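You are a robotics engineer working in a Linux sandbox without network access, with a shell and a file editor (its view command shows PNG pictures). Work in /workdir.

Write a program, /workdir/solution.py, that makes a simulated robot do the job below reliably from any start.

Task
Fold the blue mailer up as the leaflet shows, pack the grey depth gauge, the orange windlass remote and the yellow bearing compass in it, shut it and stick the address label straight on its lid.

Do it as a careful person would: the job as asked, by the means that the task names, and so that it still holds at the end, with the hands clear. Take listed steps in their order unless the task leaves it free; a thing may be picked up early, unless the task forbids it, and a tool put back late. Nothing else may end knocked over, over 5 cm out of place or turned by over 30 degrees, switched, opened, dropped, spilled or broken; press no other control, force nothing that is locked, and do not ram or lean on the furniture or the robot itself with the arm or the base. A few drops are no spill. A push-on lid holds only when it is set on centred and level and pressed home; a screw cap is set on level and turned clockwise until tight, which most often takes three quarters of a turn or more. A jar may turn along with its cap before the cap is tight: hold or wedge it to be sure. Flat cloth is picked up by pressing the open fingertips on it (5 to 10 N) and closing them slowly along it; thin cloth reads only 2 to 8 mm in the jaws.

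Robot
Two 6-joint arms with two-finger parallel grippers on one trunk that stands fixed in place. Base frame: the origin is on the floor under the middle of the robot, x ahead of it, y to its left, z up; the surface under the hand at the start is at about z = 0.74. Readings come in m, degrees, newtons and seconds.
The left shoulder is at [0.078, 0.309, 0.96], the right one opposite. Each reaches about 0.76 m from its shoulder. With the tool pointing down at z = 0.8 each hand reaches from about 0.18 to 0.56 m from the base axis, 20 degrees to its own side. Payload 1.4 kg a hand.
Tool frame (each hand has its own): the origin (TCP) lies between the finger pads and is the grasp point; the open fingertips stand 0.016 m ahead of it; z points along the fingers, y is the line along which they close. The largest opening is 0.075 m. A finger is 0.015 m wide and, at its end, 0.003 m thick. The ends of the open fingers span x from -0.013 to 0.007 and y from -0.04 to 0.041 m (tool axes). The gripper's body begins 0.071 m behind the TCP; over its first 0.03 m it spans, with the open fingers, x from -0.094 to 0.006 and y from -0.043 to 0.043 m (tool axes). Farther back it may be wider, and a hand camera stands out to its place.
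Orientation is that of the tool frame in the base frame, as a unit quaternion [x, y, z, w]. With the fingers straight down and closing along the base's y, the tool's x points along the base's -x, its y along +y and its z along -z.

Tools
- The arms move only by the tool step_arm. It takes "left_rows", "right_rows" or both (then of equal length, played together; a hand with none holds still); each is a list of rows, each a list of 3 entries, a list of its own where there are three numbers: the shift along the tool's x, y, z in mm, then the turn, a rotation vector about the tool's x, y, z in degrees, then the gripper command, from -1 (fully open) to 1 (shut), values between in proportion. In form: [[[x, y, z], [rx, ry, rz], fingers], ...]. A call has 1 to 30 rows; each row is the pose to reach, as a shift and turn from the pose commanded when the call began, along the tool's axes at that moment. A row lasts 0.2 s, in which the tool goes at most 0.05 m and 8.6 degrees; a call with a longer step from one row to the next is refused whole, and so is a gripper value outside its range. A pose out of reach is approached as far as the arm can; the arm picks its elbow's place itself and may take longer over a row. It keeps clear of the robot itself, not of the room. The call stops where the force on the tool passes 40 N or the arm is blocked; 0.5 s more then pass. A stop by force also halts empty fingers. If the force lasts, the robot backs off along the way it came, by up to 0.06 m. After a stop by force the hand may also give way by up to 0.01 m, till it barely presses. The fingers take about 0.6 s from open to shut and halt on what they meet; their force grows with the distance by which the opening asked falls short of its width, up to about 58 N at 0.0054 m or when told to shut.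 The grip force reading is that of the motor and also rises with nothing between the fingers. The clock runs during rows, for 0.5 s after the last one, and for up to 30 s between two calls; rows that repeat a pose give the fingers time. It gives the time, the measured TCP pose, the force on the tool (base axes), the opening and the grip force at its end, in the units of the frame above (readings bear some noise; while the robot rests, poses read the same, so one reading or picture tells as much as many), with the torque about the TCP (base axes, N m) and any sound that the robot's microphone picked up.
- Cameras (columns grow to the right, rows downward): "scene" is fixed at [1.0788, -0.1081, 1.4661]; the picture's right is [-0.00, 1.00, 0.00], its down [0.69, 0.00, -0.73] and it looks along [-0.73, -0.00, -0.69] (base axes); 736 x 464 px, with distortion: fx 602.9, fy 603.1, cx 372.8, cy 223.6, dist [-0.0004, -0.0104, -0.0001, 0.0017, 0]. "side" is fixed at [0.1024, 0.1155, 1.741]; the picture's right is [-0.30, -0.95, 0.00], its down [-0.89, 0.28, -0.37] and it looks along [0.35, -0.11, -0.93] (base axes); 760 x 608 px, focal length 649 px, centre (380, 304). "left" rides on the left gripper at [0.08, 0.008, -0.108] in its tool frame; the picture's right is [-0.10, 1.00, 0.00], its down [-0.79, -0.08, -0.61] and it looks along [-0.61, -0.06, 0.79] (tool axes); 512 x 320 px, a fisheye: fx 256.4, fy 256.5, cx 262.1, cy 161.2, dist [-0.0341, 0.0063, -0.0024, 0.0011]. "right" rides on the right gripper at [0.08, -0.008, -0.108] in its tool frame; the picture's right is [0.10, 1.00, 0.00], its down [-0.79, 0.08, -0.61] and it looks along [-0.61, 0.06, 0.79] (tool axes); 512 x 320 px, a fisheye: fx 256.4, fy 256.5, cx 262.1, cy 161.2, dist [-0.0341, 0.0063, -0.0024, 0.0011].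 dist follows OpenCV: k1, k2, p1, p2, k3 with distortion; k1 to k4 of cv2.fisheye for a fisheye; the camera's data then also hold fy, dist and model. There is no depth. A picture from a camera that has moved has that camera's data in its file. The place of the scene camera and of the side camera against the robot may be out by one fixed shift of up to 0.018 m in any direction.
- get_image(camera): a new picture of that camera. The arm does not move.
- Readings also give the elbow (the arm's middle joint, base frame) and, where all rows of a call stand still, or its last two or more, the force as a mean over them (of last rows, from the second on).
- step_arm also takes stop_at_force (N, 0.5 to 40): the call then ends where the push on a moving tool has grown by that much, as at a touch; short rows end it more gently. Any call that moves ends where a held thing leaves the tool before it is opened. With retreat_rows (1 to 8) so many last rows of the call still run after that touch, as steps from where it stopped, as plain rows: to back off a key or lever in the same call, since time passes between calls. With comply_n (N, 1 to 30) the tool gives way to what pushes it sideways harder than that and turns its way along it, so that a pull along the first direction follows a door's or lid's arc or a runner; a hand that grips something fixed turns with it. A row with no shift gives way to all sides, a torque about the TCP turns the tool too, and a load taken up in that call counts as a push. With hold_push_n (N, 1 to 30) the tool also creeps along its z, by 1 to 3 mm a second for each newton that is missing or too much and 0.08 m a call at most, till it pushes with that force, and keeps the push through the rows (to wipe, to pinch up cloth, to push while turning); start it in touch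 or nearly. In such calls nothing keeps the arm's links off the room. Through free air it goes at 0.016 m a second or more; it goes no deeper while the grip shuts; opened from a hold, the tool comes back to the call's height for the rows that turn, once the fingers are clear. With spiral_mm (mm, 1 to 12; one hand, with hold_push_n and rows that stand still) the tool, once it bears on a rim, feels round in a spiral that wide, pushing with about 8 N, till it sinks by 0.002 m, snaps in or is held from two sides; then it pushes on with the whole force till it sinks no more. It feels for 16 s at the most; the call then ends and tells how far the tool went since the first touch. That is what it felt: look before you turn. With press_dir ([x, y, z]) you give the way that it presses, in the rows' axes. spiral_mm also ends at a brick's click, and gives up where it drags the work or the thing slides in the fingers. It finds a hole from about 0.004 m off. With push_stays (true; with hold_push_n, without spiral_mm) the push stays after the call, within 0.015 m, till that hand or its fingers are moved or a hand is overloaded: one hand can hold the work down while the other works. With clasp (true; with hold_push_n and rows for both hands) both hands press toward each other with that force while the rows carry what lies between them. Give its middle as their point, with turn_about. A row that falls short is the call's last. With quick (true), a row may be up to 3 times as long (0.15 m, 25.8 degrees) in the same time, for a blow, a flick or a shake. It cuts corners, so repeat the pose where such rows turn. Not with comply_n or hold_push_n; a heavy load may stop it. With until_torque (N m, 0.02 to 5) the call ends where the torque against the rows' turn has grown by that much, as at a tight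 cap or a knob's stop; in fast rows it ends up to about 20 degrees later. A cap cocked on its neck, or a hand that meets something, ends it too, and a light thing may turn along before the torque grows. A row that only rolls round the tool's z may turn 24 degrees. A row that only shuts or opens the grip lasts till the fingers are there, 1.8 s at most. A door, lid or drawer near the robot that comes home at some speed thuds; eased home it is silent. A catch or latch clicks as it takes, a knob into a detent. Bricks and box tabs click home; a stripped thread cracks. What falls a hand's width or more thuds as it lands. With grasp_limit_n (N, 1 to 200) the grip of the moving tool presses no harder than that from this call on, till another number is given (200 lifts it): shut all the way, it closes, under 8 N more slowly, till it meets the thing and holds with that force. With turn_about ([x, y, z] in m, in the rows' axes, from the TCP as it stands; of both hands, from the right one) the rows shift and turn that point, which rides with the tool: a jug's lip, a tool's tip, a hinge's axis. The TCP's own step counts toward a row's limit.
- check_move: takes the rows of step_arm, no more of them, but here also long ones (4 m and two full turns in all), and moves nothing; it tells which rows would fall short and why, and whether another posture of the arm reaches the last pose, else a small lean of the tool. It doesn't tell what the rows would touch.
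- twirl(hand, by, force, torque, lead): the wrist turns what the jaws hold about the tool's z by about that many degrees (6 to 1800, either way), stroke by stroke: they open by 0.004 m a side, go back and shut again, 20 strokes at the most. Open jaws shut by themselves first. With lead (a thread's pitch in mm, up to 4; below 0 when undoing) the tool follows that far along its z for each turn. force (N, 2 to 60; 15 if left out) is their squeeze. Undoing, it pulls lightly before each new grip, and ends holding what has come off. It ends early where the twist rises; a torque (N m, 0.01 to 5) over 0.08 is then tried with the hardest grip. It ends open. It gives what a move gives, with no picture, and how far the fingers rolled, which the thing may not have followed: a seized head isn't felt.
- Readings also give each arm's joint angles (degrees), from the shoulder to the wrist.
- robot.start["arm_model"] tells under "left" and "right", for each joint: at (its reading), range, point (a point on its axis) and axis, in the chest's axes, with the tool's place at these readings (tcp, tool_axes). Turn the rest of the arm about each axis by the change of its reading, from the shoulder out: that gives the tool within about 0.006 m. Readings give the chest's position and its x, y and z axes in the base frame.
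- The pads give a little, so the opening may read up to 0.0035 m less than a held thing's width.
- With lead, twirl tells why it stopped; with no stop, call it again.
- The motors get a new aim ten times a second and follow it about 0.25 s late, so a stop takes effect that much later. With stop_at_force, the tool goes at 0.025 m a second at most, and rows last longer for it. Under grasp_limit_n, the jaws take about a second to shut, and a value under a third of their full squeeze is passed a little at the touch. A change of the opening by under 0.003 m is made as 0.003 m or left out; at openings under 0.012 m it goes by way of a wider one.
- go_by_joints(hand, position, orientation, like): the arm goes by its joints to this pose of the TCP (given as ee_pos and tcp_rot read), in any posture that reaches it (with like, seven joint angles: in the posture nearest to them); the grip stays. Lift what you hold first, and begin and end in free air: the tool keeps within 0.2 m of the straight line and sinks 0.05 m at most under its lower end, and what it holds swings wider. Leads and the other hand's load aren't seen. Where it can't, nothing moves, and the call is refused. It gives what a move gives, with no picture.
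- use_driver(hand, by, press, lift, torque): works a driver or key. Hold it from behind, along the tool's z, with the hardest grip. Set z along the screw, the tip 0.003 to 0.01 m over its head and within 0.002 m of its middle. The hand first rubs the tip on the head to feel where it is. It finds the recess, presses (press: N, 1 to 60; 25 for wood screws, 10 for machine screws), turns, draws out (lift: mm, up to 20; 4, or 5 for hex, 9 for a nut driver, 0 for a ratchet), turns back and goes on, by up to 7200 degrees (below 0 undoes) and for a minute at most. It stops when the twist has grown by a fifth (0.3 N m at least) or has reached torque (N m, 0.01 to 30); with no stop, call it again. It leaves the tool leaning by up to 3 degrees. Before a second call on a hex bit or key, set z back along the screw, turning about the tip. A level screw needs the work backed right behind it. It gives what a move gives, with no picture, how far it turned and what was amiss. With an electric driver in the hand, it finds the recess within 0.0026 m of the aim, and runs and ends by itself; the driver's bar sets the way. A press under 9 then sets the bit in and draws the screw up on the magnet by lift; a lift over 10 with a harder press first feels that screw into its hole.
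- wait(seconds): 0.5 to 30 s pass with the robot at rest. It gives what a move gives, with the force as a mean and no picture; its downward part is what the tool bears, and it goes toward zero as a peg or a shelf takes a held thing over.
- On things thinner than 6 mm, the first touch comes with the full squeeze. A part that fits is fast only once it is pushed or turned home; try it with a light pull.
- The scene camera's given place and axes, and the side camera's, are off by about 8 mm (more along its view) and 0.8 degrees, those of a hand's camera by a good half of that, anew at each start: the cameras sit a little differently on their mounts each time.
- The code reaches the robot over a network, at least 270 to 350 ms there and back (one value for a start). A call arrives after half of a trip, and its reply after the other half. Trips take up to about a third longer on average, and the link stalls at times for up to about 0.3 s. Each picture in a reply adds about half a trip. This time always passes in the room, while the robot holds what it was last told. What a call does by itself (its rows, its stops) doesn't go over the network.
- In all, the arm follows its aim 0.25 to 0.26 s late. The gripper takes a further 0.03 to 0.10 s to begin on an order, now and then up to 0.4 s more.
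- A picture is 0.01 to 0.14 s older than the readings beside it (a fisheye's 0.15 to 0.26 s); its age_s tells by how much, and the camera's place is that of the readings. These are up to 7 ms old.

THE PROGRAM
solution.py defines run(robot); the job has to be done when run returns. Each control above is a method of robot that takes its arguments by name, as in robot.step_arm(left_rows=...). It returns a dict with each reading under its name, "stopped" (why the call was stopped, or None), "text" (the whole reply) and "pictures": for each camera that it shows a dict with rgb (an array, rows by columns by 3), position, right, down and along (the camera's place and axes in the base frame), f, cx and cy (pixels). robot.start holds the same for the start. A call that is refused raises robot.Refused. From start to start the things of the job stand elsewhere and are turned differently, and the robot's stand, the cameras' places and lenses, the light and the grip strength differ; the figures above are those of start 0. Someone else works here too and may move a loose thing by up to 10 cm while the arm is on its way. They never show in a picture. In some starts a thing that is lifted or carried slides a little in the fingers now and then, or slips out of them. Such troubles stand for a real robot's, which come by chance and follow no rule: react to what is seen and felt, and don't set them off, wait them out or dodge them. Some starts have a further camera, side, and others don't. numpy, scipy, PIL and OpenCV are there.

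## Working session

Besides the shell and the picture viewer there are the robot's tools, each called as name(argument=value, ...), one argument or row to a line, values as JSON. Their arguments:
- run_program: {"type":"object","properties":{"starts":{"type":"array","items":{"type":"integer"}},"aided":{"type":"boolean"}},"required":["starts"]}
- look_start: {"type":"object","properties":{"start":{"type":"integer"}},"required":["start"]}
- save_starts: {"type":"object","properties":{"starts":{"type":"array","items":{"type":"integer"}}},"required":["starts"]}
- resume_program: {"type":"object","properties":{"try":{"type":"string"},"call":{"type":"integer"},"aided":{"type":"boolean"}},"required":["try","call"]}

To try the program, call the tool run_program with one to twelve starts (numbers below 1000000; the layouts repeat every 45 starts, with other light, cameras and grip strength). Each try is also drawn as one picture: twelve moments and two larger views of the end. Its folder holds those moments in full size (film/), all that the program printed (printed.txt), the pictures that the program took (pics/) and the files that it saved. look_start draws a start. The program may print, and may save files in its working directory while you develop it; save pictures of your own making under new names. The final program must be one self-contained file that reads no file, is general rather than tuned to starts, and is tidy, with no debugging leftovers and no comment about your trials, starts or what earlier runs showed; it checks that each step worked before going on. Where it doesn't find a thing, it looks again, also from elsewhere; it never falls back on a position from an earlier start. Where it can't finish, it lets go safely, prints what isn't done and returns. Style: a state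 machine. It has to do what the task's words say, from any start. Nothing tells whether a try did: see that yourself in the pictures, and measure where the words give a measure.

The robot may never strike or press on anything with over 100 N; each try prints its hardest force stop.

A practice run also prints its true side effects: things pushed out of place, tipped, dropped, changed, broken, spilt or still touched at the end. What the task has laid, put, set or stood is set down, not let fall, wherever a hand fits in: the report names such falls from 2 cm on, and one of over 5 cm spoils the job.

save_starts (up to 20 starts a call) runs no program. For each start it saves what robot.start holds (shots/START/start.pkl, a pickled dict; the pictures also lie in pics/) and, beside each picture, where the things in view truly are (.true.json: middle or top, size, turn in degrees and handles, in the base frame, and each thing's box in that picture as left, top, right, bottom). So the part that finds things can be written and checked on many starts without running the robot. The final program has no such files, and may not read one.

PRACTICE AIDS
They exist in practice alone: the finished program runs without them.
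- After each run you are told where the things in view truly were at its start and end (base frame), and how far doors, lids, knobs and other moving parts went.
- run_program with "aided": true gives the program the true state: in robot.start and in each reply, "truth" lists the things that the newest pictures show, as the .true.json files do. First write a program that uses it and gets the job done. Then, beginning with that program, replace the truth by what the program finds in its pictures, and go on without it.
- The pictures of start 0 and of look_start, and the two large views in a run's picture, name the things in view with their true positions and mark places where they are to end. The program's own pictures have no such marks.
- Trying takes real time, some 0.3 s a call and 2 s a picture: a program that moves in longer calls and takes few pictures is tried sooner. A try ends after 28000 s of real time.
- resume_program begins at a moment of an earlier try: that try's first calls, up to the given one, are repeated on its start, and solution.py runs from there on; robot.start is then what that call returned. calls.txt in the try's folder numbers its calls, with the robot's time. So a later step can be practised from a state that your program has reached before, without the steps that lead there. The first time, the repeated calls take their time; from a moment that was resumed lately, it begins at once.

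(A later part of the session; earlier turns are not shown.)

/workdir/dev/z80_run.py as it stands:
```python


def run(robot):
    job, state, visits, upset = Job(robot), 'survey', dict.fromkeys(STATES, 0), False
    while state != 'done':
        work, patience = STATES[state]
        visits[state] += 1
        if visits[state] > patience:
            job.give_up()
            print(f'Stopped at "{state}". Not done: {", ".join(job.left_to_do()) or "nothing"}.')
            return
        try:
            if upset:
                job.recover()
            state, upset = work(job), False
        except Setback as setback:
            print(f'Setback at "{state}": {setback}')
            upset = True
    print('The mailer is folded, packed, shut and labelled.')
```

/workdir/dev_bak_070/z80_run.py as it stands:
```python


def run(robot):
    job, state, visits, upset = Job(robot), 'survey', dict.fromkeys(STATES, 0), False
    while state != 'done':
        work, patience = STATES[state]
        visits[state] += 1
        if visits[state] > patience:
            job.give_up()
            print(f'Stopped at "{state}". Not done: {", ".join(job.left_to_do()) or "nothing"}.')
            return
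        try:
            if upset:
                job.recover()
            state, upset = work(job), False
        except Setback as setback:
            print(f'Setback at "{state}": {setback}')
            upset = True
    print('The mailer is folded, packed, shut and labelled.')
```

View /workdir/v/a.png

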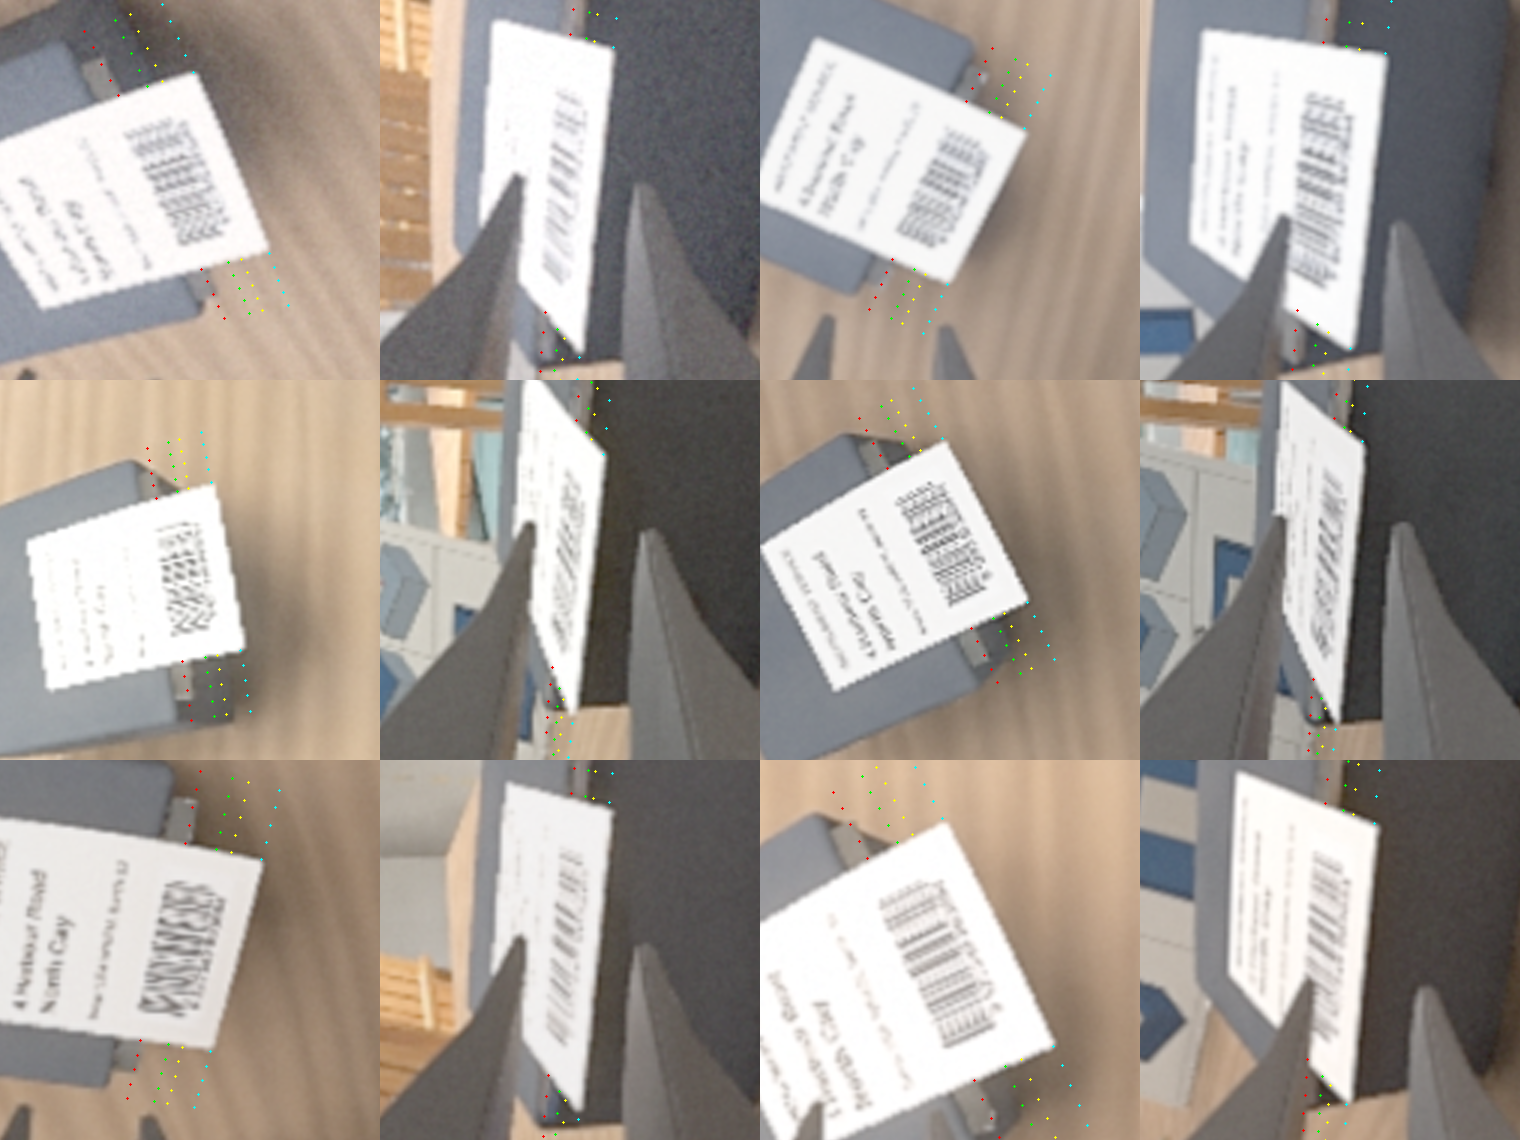

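```bash
cd /workdir/dev; ls; wc -l p*.py z80_run.py x_dev.py; cat p70_job.py
```

```text
cl.py
dry
dry.py
dry_all.txt
e40.py
e41.py
e42.py
e43.py
ed.py
hyp.pkl
last.py
lay.py
lib.py
mk.sh
mont.py
old
old2
p10_base.py
p15_body.py
p20_model.py
p25_view.py
p30_fit.py
p40_arm.py
p42_room.py
p44_things.py
p45_eyes.py
p50_work.py
p55_flap.py
p56_lid.py
p57_pack.py
p58_label.py
p60_hands.py
p70_job.py
pk.py
pr.sh
prof.out
prof.py
rs.sh
sec.py
syn.py
t36.py
t37.py
t38.py
t39.py
t40.py
t41.py
t42.py
t43.py
t44.py
t45.py
t46.py
t47.py
t48.py
t49.py
t50.py
t51.py
t52.py
t60.py
t61.py
t62.py
t63.py
t64.py
t65.py
t66.py
t67.py
t68.py
t69.py
t70.py
t71.py
t72.py
t80.py
t81.py
t82.py
t83.py
t84.py
t85.py
t86.py
t87.py
t88.py
t89.py
t_cal.py
things.pkl
tr.sh
util.py
wet.py
x_dev.py
z80_run.py
zoom.py
   187 p10_base.py
    60 p15_body.py
    82 p20_model.py
    99 p25_view.py
   229 p30_fit.py
   228 p40_arm.py
   153 p42_room.py
    99 p44_things.py
   123 p45_eyes.py
   264 p50_work.py
   310 p55_flap.py
   111 p56_lid.py
    66 p57_pack.py
    64 p58_label.py
   426 p60_hands.py
   494 p70_job.py
    18 pk.py
     5 prof.py
    19 z80_run.py
   131 x_dev.py
  3168 total


# ---------------------------------------------------------------- the job

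RAKING = {0.03: [EITHER, (-8, 8), (-8, 8), (-50, 50)], 0.0: [EITHER, (-90, 90), (-58, 58), (-45, 45)]}  # by opening
LAYING = [(-12, 12), (-180, 180)]
LABELLING = [(-0.028, 0.028), (-100, 100), (0, 40), EITHER, EITHER, (8, 40)]


class Job(Hands):
    """The states of the job. Each either finds its work done or does one step of it, and names the next state."""

    def __init__(self, robot):
        super().__init__(robot)
        self.places = {}  # of the board, the leaflet, the label and the items that are not packed
        self.packed, self.labelled, self.front_top = [], False, 148
        self.item = None   # the item that is being packed
        self.put_off = []  # the items that were left for later, because they were hard to get at
        self.grip = None   # the tool's pose in the frame of what it carries
        self.taken = None  # the manoeuvre with which that was picked up

    def note(self, name, place):
        """Keeps a thing's place, and the hands away from it."""
        self.places[name] = place
        if name == 'board':
            foot = on_table(spot_of(place) - (0, 0, 180 * round(yaw_of(place) / 180)))
            self.places[name] = shift(0, 0, BOARD_TOP - TABLE) @ foot
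            self.room.add(name, foot, (*BOARD.half, BOARD_TOP - TABLE))
            self.room.add('basket', foot @ shift(0.07, 0.25, 0), (0.23, 0.15, 0.1))
        elif name == 'leaflet':
            self.room.add(name, place @ shift(-0.003, 0, 0) @ LEAFLET_BOX, (0.1, 0.23, 0.16))
        elif name == 'label':
            self.room.add('feeder', on_table(spot_of(place @ shift(FEEDER[0], 0, 0))), (0.06, 0.06, FEEDER_TOP - TABLE))
            self.room.add(name, place, (*LABEL.half, 0.001))
        else:
            self.room.add(name, place, (*ITEMS[name].half, ITEMS[name].height))

    def over_mailer(self, place, beyond=0.0):
        return depth_inside('floor', carry(inverse(self.mailer.place), place[:3, 3])) > -beyond

    def ground_at(self, place):
        """The level and the shades of what an item would lie on there."""
        if (abs(carry(inverse(self.places['board']), place[:3, 3])[:2]) < BOARD.half).all():
            return BOARD_TOP, ('green',)
        if self.over_mailer(place):
            return TABLE + CARD, ('blue',)
        return TABLE, GROUND

    def sight(self, name, views):
        """Looks for a thing where it was, then round about, then everywhere; tells whether the views show it."""
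        shape, level = {'board': (BOARD, BOARD_TOP), 'label': (LABEL, FEEDER_TOP)}.get(name) or (ITEMS[name], BOARD_TOP)

        def guesses():
            if name in self.places:
                yield self.places[name].copy()
            for known in [name] + ['board'] * (name in ITEMS):
                if known in self.places:
                    x, y = self.places[known][:2, 3]
                    yield search(views, shape, level, region=(x - 0.16, x + 0.16, y - 0.14, y + 0.14))[0]
            yield search(views, shape, level)[0]

        for place in guesses():
            other = ('dark', 'wood') if name == 'label' else None
            if name in ITEMS:
                place[2, 3], other = self.ground_at(place)
            place, match = refine(views, shape, place, (0.01, 0.01, 10), self.random, card=self.mailer.frames(), other=other)
            if match > 0.42 and not (name == 'label' and self.over_mailer(place, 0.03)):
                self.note(name, place)
                return True
        return False

    def seek_out(self, name, hand, point=None):
        """Looks for a thing from near where it was, and if need be from other places."""
        point = self.places[name][:3, 3] if point is None else point
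        for wander in (0, 0.04, 0.1, 0.2):
            view = self.behold(hand, point + wander * unit(self.random.normal(size=3) * (1, 1, 0)))
            if self.sight(name, [view] + (self.eyes.views(*self.eyes.fixed) if wander else [])):
                return
        raise Setback(f'the {name} is not to be seen')

    def approach(self, name, errand):
        """Takes a hand to the start of its errand at a loose thing, looks at that again, and gives the manoeuvre."""
        first, before = errand()['hover'][0], self.places[name]
        self.travel(errand.hand, first.pose, first.told)
        seen = self.sight(name, self.eyes.views(errand.hand, 'scene'))
        if not seen:
            self.seek_out(name, errand.hand)
        way, angle = apart(before, self.places[name])
        if way > 0.012 or angle > 10:
            raise Setback(f'the {name} is not where it was')
        if not seen:
            self.travel(errand.hand, first.pose, first.told)
        self.room.remove(name)
        steps = errand()
        self.motion.move(errand.hand, steps['hover'])
        self.motion.settle([errand.hand])
        return steps

    def check_grip(self, shape, views, doubt, sag=np.eye(4)):
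        """Looks how a thing lies in the fingers, in which it may have slid; tells whether the views show it there."""
        expected = self.arms[self.carrier].pose @ inverse(self.grip) @ sag
        place, match = refine(views, shape, expected, doubt, self.random)
        way, angle = apart(expected, place)
        if match > 0.42 and (way > 0.004 or angle > 3):
            self.grip = inverse(place) @ expected @ self.grip
        return match > 0.3

    def left_to_do(self):
        done = {'fold the mailer up': len(self.locked) == 2} | {f'pack the {name}': name in self.packed for name in ITEMS}
        done |= {'shut the lid': self.mailer is not None and self.mailer.folds['lid'] > 84, 'stick the label on': self.labelled}
        return [step for step in done if not done[step]]

    def give_up(self):
        """Puts back what a hand carries, and takes both hands away."""
        with contextlib.suppress(Setback):
            if self.carrier:
                hand, steps, self.carrier = self.carrier, self.taken, None
                self.travel(hand, steps['lift'][-1].pose, 0)
                self.motion.move(hand, steps['lift'][::-1] + steps['shut'] + 2 * steps['enter'] + steps['hover'], speed=0.012, slips=3)
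        with contextlib.suppress(Setback):
            self.cramped = True
            self.recover()

    def survey(self):
        self.find_blank()
        self.calibrate()
        return 'find the things'

    def find_things(self):
        middle, fixed = self.mailer.place[:3, 3], self.eyes.views(*self.eyes.fixed)
        ahead = [self.behold(hand, middle + (0.33, 0.1 * s, 0), unit(2 * X - Z), 0.1) for hand, s in SIDE.items()]
        aside = {hand: middle + (0.17, 0.31 * s, 0) for hand, s in SIDE.items()}
        views = self.look(ahead + [self.behold(hand, aside[hand], radius=0.1) for hand in SIDE] + fixed).views
        leaflet, score = search(views[:4], LEAFLET, TABLE, 0.003, 2, yaws=(-14, 15),
                                region=(middle[0] + 0.22, middle[0] + 0.55, middle[1] - 0.45, middle[1] + 0.45))
        if score > 0.45:
            self.note('leaflet', leaflet)
        for name in ('board', 'label', *ITEMS):
            hand = 'right' if name == 'label' else 'left'
            if not self.sight(name, views):
                self.seek_out(name, hand, self.places['board'][:3, 3] if name in ITEMS else aside[hand])
        self.wish = vector(0.385, min(self.places['board'][1, 3] - 0.34, -0.06), 5)
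        return 'crease the flaps'

    def crease_flaps(self):
        """Creases the inner walls, so that a finger fits under them, and stands the back ears up."""
        folds = self.mailer.folds
        inners = [side + ' inner' for side in SIDE if folds[side + ' inner'] < 9]
        ears = sorted((side + ' back ear' for side in ('right', 'left') if folds[side + ' back ear'] < 76), key=lambda name: -folds[name])
        for name in inners:
            if not ears or (folds[ears[0]] < 6 and self.choose(self.pinching(name, (-0.012, 0.012)))[0] > TIGHT):
                self.pinch(name, (-0.012, 0.012))
                return 'crease the flaps'
        if not ears:
            return 'lift the back'
        if folds[ears[0]] < 6:
            self.pinch(max(ears, key=lambda name: min(self.choose(self.pinching(name, (0.075, 0.104)))[0], ROOMY)), (0.075, 0.104))
        else:
            self.push_over(ears[0], (0.075, 0.104), 148, 15)
        return 'crease the flaps'

    def hoisting(self, tops, end=None):
        return [option for top in tops for side in ('right', 'left')
                for option in self.cranking(side + ' back ear', 'back', [top], BACK_EAR_GRIP, [side], end)]

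    def lift_back(self):
        """Creases the back wall, which lifts the lid off the table."""
        back = self.mailer.folds['back']
        if back > 41:
            return 'fold the front'
        self.crank_over('back', self.hoisting([90, 84] if back > 18 else [90, 84, 58]), dict.fromkeys(['back'] + self.handles(), 3))
        return 'lift the back'

    def fold_front(self):
        front = self.mailer.folds['front']
        if front > 85.5:
            return 'fold the ears'
        if front < 17:
            self.pinch('front', (-0.085, 0.085))
        else:
            self.front_top = min(self.front_top + (88 - front) / 0.6, 156) if front > 70 else 148
            self.push_over('front', (-0.085, 0.085), self.front_top, 21)
        return 'fold the front'

    def fold_ears(self):
        for name in [side + part for part in (' front ear', ' back ear') for side in ('right', 'left')]:
            angle, along = self.mailer.folds[name], (-0.112, -0.085) if 'front' in name else (0.085, 0.112)
            if not 76 < angle < 97:
                options = self.cranking(name, name, [147 if angle < 90 else 86], [along, (0.02, 0.045), (-130, 130), EITHER],
                                        hands_for(name), 85)
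                self.crank_over(name, options, {name: 3}, 25)
                return 'fold the ears'
        return 'lock the walls'

    def hoist_back(self):
        """One hand raises the back wall by its ear and holds it, so that the other can roll the far side wall in."""
        top = 89.5 - 0.4 * self.mailer.folds['lid']
        options = [[hoist, self.raising(side, {'back': 90}), self.rolling(side, {'back': 90, side + ' outer': 45})]
                   for hoist, in self.hoisting([top], top) for side in [OTHER[hoist.hand]]]
        options.sort(key=lambda option: -self.mailer.folds[option[1].hand + ' outer'] // 25)
        worker, steps = self.begin(options, self.bearing_down(), dict.fromkeys(['back'] + self.handles(), 3))
        hand, last = worker.hand, steps['work'][-1]
        self.grasp(hand, steps, 200)
        self.unsure = {'back': (30, 90)}
        self.motion.move(hand, steps['work'])
        hold = Step(last.pose, CARD, -8 * Z, told=0, moment=last.moment)
        self.motion.move(hand, [hold] * 2)
        self.mailer = self.mailer.folded({'back': 88})
        self.let_go()
        self.look(self.eyes.views(OTHER[hand], 'scene'), doubts={'back': 3, 'lid': 3})
        if self.mailer.folds['back'] < 84:
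            raise Setback('the back wall is not upright')
        self.hoist, self.unsure = (hand, hold, steps['leave']), {}
        return 'lock the walls'

    def lock_walls(self):
        if self.locked:
            self.wish = vector(0.37, min(self.places['board'][1, 3] - 0.23, 0), 0)
        if len(self.locked) == 2:
            return 'fetch an item'
        if not self.locked and not self.hoist:
            return 'hoist the back'
        side = OTHER[self.locked[0] if self.locked else self.hoist[0]]
        outer, top, inner = (self.mailer.folds[name] for name in wall_parts(side))
        if outer > 82 and top + inner > 165:
            self.seat_side(side)
        elif outer > 30:
            self.roll_side(side)
        elif inner < 42:
            self.raise_side(side)
        else:
            options = self.cranking(side + ' inner', side + ' outer', (86, 72), INNER_GRIP, [side])
            self.crank_over(side + ' outer', options, {side + ' inner': 3}, 25)
        return 'lock the walls'

    def laying(self, grip, cant, spin):
        shape = ITEMS[self.item]
        slot = self.mailer.place @ shift(*SLOTS[self.item], CARD) @ frame(turn(Z, spin if shape.turns == 1 else 90 + 90 * sign(spin)))
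        return lay(self.mailer, shape, slot, grip, cant)

    def grips(self, askew, leans=None):
        """The bounds of the numbers for taking the item; by default with a lean at which it is easily laid in."""
        shape = ITEMS[self.item]
        along, askew, easy = (0.4 * shape.half[0], askew, (-40, -25)) if shape.turns > 1 else (0, 180, (-45, -41))
        return [(-along, along), leans or easy, EITHER, (-askew, askew), (-8, 8)]

    def taking(self, place, *p):
        return take(self.mailer, ITEMS[self.item], place, item_grip(ITEMS[self.item], *p[:3]), *p[3:])

    def rake_item(self):
        """Pushes or pulls the item to where it is easier to take; tells whether there was a way to."""
        name, shape = self.item, ITEMS[self.item]

        def afterwards(heading, length, *grip):
            half, end = (self.places[name] @ frame(position=scaled(turn(Z, heading)[:, 0], share * length)) for share in (0.5, 1))
            steps = self.taking(end, *grip)
            steps.margins += [self.room.gaps(moved_balls(place, item_balls(shape) + (0, 0, 0.009, 0))).min(-1) / 0.004 for place in (half, end)]
            if self.ground_at(self.places[name])[0] == BOARD_TOP:
                steps.margins.append((BOARD.half - abs(carry(inverse(self.places['board']), end[..., :3, 3])[..., :2])).min(-1) / 0.03)
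            steps.liking = steps.liking - 2 * length
            return steps

        def raking(*p):
            return rake(self.mailer, shape, self.places[name], *p)

        ends = [(self.plan(Errand('left', functools.partial(afterwards, heading), [(0.015, 0.16)] + self.grips(12))), heading)
                for heading in range(0, 360, 90 if shape.turns > 1 else 45)]
        errands = [Errand('left', functools.partial(raking, heading, end.numbers[0], opening), bounds)
                   for end, heading in sorted(ends, key=lambda pair: -pair[0].margin) if end.margin > 0.35
                   for opening, bounds in RAKING.items()]
        worker = errands and self.roomiest(errands, self.parked('right'), 0.45)
        if not errands or worker.margin < 0.1:
            return False
        steps = self.approach(name, worker)
        self.motion.move('left', steps['enter'] + steps['work'] + steps['leave'], speed=0.006)
        self.note(name, steps['work'][-1].pose @ inverse(steps['work'][0].pose) @ self.places[name])
        return True

    def fetch_item(self):
        """Takes the next item. One that is hard to get at waits for the others, and is then raked to a better place."""
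        if self.carrier:
            return 'lay the item'
        waiting = [name for name in ITEMS if name not in self.packed]
        if not waiting:
            return 'fold the lid flaps'
        for name in waiting:
            self.note(name, self.places[name])
        name = self.item = min(waiting, key=lambda name: (not self.over_mailer(self.places[name]), self.put_off.count(name)))
        self.park('right')
        self.seek_out(name, 'left')
        shape, place = ITEMS[name], self.places[name]
        self.room.remove(name)
        if self.over_mailer(place):
            self.packed.append(name)
            self.item = None
            return 'fetch an item'

        def packing(*p):
            return fetching(self.taking(self.places[name], *p[:5]), self.laying(item_grip(shape, *p[:3]), *p[5:]))

        if all(self.choose(either(SIDE, build, bounds))[0] < 0.55 for build, bounds in (
                (functools.partial(self.taking, place), self.grips(18)), (packing, self.grips(20, (-42, 42)) + LAYING))):
            turns = self.put_off.count(name) + 2 * (len(waiting) == 1)
            if turns and self.rake_item():
                return 'fetch an item'
            self.put_off.append(name)
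            if turns < 2:
                return 'fetch an item'
        worker = self.prepare(either(SIDE, packing, self.grips(28, (-45, 45)) + LAYING))[0]
        self.park(OTHER[worker.hand])
        steps = self.approach(name, worker)
        self.grasp(worker.hand, steps, 25, 2 * shape.half[1] - 0.008)
        self.carrier, self.taken, self.grip = worker.hand, steps, item_grip(shape, *worker.numbers[:3])
        self.motion.move(worker.hand, steps['lift'], speed=0.015)
        return 'lay the item'

    def lay_item(self):
        name, hand = self.item, self.carrier
        if not hand:
            return 'fetch an item'
        shape = ITEMS[name]
        if self.arms[hand].opening < 2 * shape.half[1] - 0.008:
            print(f'The {name} has slipped out of the fingers.')
            self.carrier = None
            return 'fetch an item'
        self.park(OTHER[hand])
        worker = self.plan(Errand(hand, lambda *p: self.laying(self.grip, *p), LAYING), self.posture(OTHER[hand]))
        self.arrive(worker, held=moved_balls(inverse(self.grip), item_balls(shape)))
        self.check_grip(shape, [self.eyes.last[hand]], (0.025, 0.001, 1))
        steps = worker()
        self.motion.move(hand, steps['hover'] + steps['lower'], speed=0.012)
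        self.carrier, self.places[name] = None, shift(0, 0, CARD) @ on_table(spot_of(steps['lower'][-1].pose @ inverse(self.grip)))
        self.motion.move(hand, steps['leave'], speed=0.012, slips=3)
        return 'fetch an item'

    def fold_lid_flaps(self):
        folds = self.mailer.folds
        for name in ('right wing', 'left wing'):
            if folds[name] < 35:
                options = self.cranking(name, name, (110, 98), [(0.15, 0.235), (0.015, 0.048), (-100, 100), EITHER], [name.split()[0]], gap=0.018)
                self.crank_over(name, options, {name: 3, 'lid': 3})
                return 'fold the lid flaps'
            if folds[name] < 83:
                self.squeeze_over(name, 158)
                return 'fold the lid flaps'
        if folds['tuck'] > 36:
            return 'shut the lid'
        options = self.cranking('tuck', 'tuck', (90, 80), [(-0.08, 0.08), (0.012, 0.05), (-110, 110), EITHER], SIDE, gap=0.018)
        self.crank_over('tuck', options, {'tuck': 3, 'lid': 3})
        return 'fold the lid flaps'

    def labelling(self):
        def build(across, askew, pitch, flip, about, slope):
            shut = self.mailer.folded({'lid': 90, 'tuck': 90})
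            steps = fetching(peel(shut, self.places['label'], across, askew, pitch, flip),
                             apply_label(shut, label_held(across, askew, pitch, flip), about, slope))
            steps.liking = steps.liking - (pitch / 50) ** 2 - (askew / 150) ** 2
            return steps

        self.room.remove('label')
        return Errand('right', build, LABELLING)

    def shut_lid(self):
        """One hand stands behind the mailer while the other one shuts it."""
        lid, tuck = self.mailer.folds['lid'], self.mailer.folds['tuck']
        if lid > 84 and tuck > 80:
            return 'clear away' if self.labelled else 'peel the label'
        if lid > 62:
            return 'open the lid' if lid + tuck < 165 else 'press the lid'

        def backing(worker):
            states, along = self.states_of(worker), worker.numbers[0]
            return [Errand(OTHER[worker.hand], lambda *p: backstop(states(), *p), [(along - 0.012, along + 0.012)] + ANY_LEAN)]

        options = either(SIDE, lambda *p: shut(self.mailer, *p), [(-0.03, 0.03), (0.022, 0.04), (-15, 20), (-40, 40), EITHER])
        worker, steps = self.begin([option + [self.labelling()] for option in options], backing, {'tuck': 2, 'lid': 3})
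        hand, self.unsure = worker.hand, {'lid': (0, 92), 'tuck': (40, 110)}
        self.motion.move(hand, steps['enter'], speed=0.012, grasp_limit_n=200)
        self.motion.move(hand, steps['tip'], speed=0.008)
        self.mailer = steps['tip'][-1].card
        self.motion.follow({hand: steps['lead']}, 0.003, speed=0.005, slips=3)
        self.mailer = self.mailer.folded({'lid': 88, 'tuck': 92})
        self.motion.move(hand, steps['press'], speed=0.006, rate=3, slips=3)
        self.motion.wait(10)
        self.motion.move(hand, steps['leave'], speed=0.01)
        self.let_go()
        self.check_lid()
        return 'shut the lid'

    def check_lid(self):
        """Looks at the mailer's front from both sides, where a tuck that has missed its place would stand out."""
        front = carry(self.mailer.place, (-0.07, 0, 0.05))
        views = [self.behold(hand, front, turned(self.mailer.place, unit(-SIDE[hand] * Y - 0.8 * Z))) for hand in SIDE]
        guesses = [self.mailer.folded({'lid': lid, 'tuck': tuck}) for lid in range(50, 91, 4) for tuck in (45, 55, 65, 176 - 0.95 * lid)]
        self.mailer = guesses[coverage(self.look(views, 0.005, 2).views, guesses).argmax()]
        self.look(views, doubts={'lid': 4, 'tuck': 5 * (self.mailer.folds['tuck'] < 70)})
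        self.unsure = {}

    def press_lid(self):
        worker, steps = self.begin(either(SIDE, lambda *p: press_home(self.mailer, *p), [(-0.04, 0.04)] + ANY_LEAN), doubts={'lid': 3})
        self.unsure = {'lid': (50, 92)}
        self.motion.move(worker.hand, steps['press'], speed=0.006)
        self.motion.wait(10)
        self.motion.move(worker.hand, steps['leave'], speed=0.01)
        self.check_lid()
        return 'shut the lid'

    def open_lid(self):
        """Lifts a lid that has come down with its tuck outside."""
        options = self.cranking('tuck', 'lid', [40], [(-0.08, 0.08), (0.012, 0.05), (-130, 130), EITHER], SIDE, 40, 0.018)
        worker, steps = self.begin(options, doubts={'lid': 3, 'tuck': 3})
        self.grasp(worker.hand, steps)
        self.unsure = {'lid': (30, 92)}
        self.motion.move(worker.hand, steps['work'] + steps['leave'], speed=0.01, slips=3)
        self.verify(worker.hand, {'lid': 40})
        return 'shut the lid'

    def peel_label(self):
        if self.carrier:
            return 'lay the label'
        self.park('left')
        self.seek_out('label', 'right')
        worker = self.prepare([[self.labelling()]])[0]
        steps = self.approach('label', worker)
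        self.motion.move('right', steps['enter'], speed=0.01)
        self.motion.settle(['right'])
        self.motion.move('right', steps['shut'], grasp_limit_n=200)
        self.carrier, self.taken, self.grip = 'right', steps, label_held(*worker.numbers[:4])
        self.motion.move('right', steps['lift'], speed=0.006)
        return 'lay the label'

    def lay_label(self):
        if not self.carrier:
            return 'press the label'
        self.park('left')
        worker = self.plan(Errand('right', lambda *p: apply_label(self.mailer, self.grip, *p), LABELLING[4:]), self.posture('left'))
        self.travel('right', shift(0, 0, 0.02) @ worker()['hover'][0].pose, 0, moved_balls(inverse(self.grip), LABEL_BALLS))
        sag = label_point(LABEL_DROOP)
        label = self.arms['right'].pose @ inverse(self.grip) @ sag
        views = self.look([self.behold('left', label[:3, 3], -label[:3, 2], 0.04), self.eyes.view('scene')]).views
        if not self.check_grip(LABEL, views, (0.012, 0.02, 25), sag) and self.sight('label', self.eyes.views(*self.eyes.fixed)):
            print('The label is still on the feeder.')
            self.carrier = None
            return 'peel the label'
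        steps = worker()
        self.motion.move('right', steps['hover'])
        self.motion.settle(['right'])
        self.motion.move('right', steps['lower'], speed=0.006)
        self.carrier = None
        self.motion.move('right', [step for step in steps['leave'] for _ in range(2)], speed=0.006, slips=3)
        return 'press the label'

    def press_label(self):
        self.park('left')
        spot = self.mailer.place @ shift(*LABEL_SPOT)
        views = self.look([self.behold('right', spot[:3, 3]), self.eyes.view('scene')]).views
        place, match = refine(views, LABEL, self.mailer.place @ shift(*LABEL_SPOT), (0.02, 0.02, 15), self.random, other=('blue',))
        if match < 0.42:
            print('The label is not on the lid.')
            return 'peel the label'
        on_lid = inverse(self.mailer.place) @ place
        worker, steps = self.begin(either(('right', 'left'), lambda *p: dab(self.mailer, self.mailer.place @ on_lid, *p), [EITHER, (-30, 30)]))
        self.motion.move(worker.hand, steps['work'] + steps['leave'], speed=0.012)
        self.labelled = True
        self.check_lid()
        return 'shut the lid'

    def clear_away(self):
        for hand in SIDE:
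            self.park(hand)
        return 'done'


# state: (what it does, how often it may be entered)
STATES = {
    'survey': (Job.survey, 4),
    'find the things': (Job.find_things, 4),
    'crease the flaps': (Job.crease_flaps, 18),
    'lift the back': (Job.lift_back, 8),
    'fold the front': (Job.fold_front, 14),
    'fold the ears': (Job.fold_ears, 10),
    'hoist the back': (Job.hoist_back, 6),
    'lock the walls': (Job.lock_walls, 24),
    'fetch an item': (Job.fetch_item, 28),
    'lay the item': (Job.lay_item, 12),
    'fold the lid flaps': (Job.fold_lid_flaps, 14),
    'shut the lid': (Job.shut_lid, 10),
    'press the lid': (Job.press_lid, 3),
    'open the lid': (Job.open_lid, 3),
    'peel the label': (Job.peel_label, 5),
    'lay the label': (Job.lay_label, 4),
    'press the label': (Job.press_label, 4),
    'clear away': (Job.clear_away, 3),
}
```

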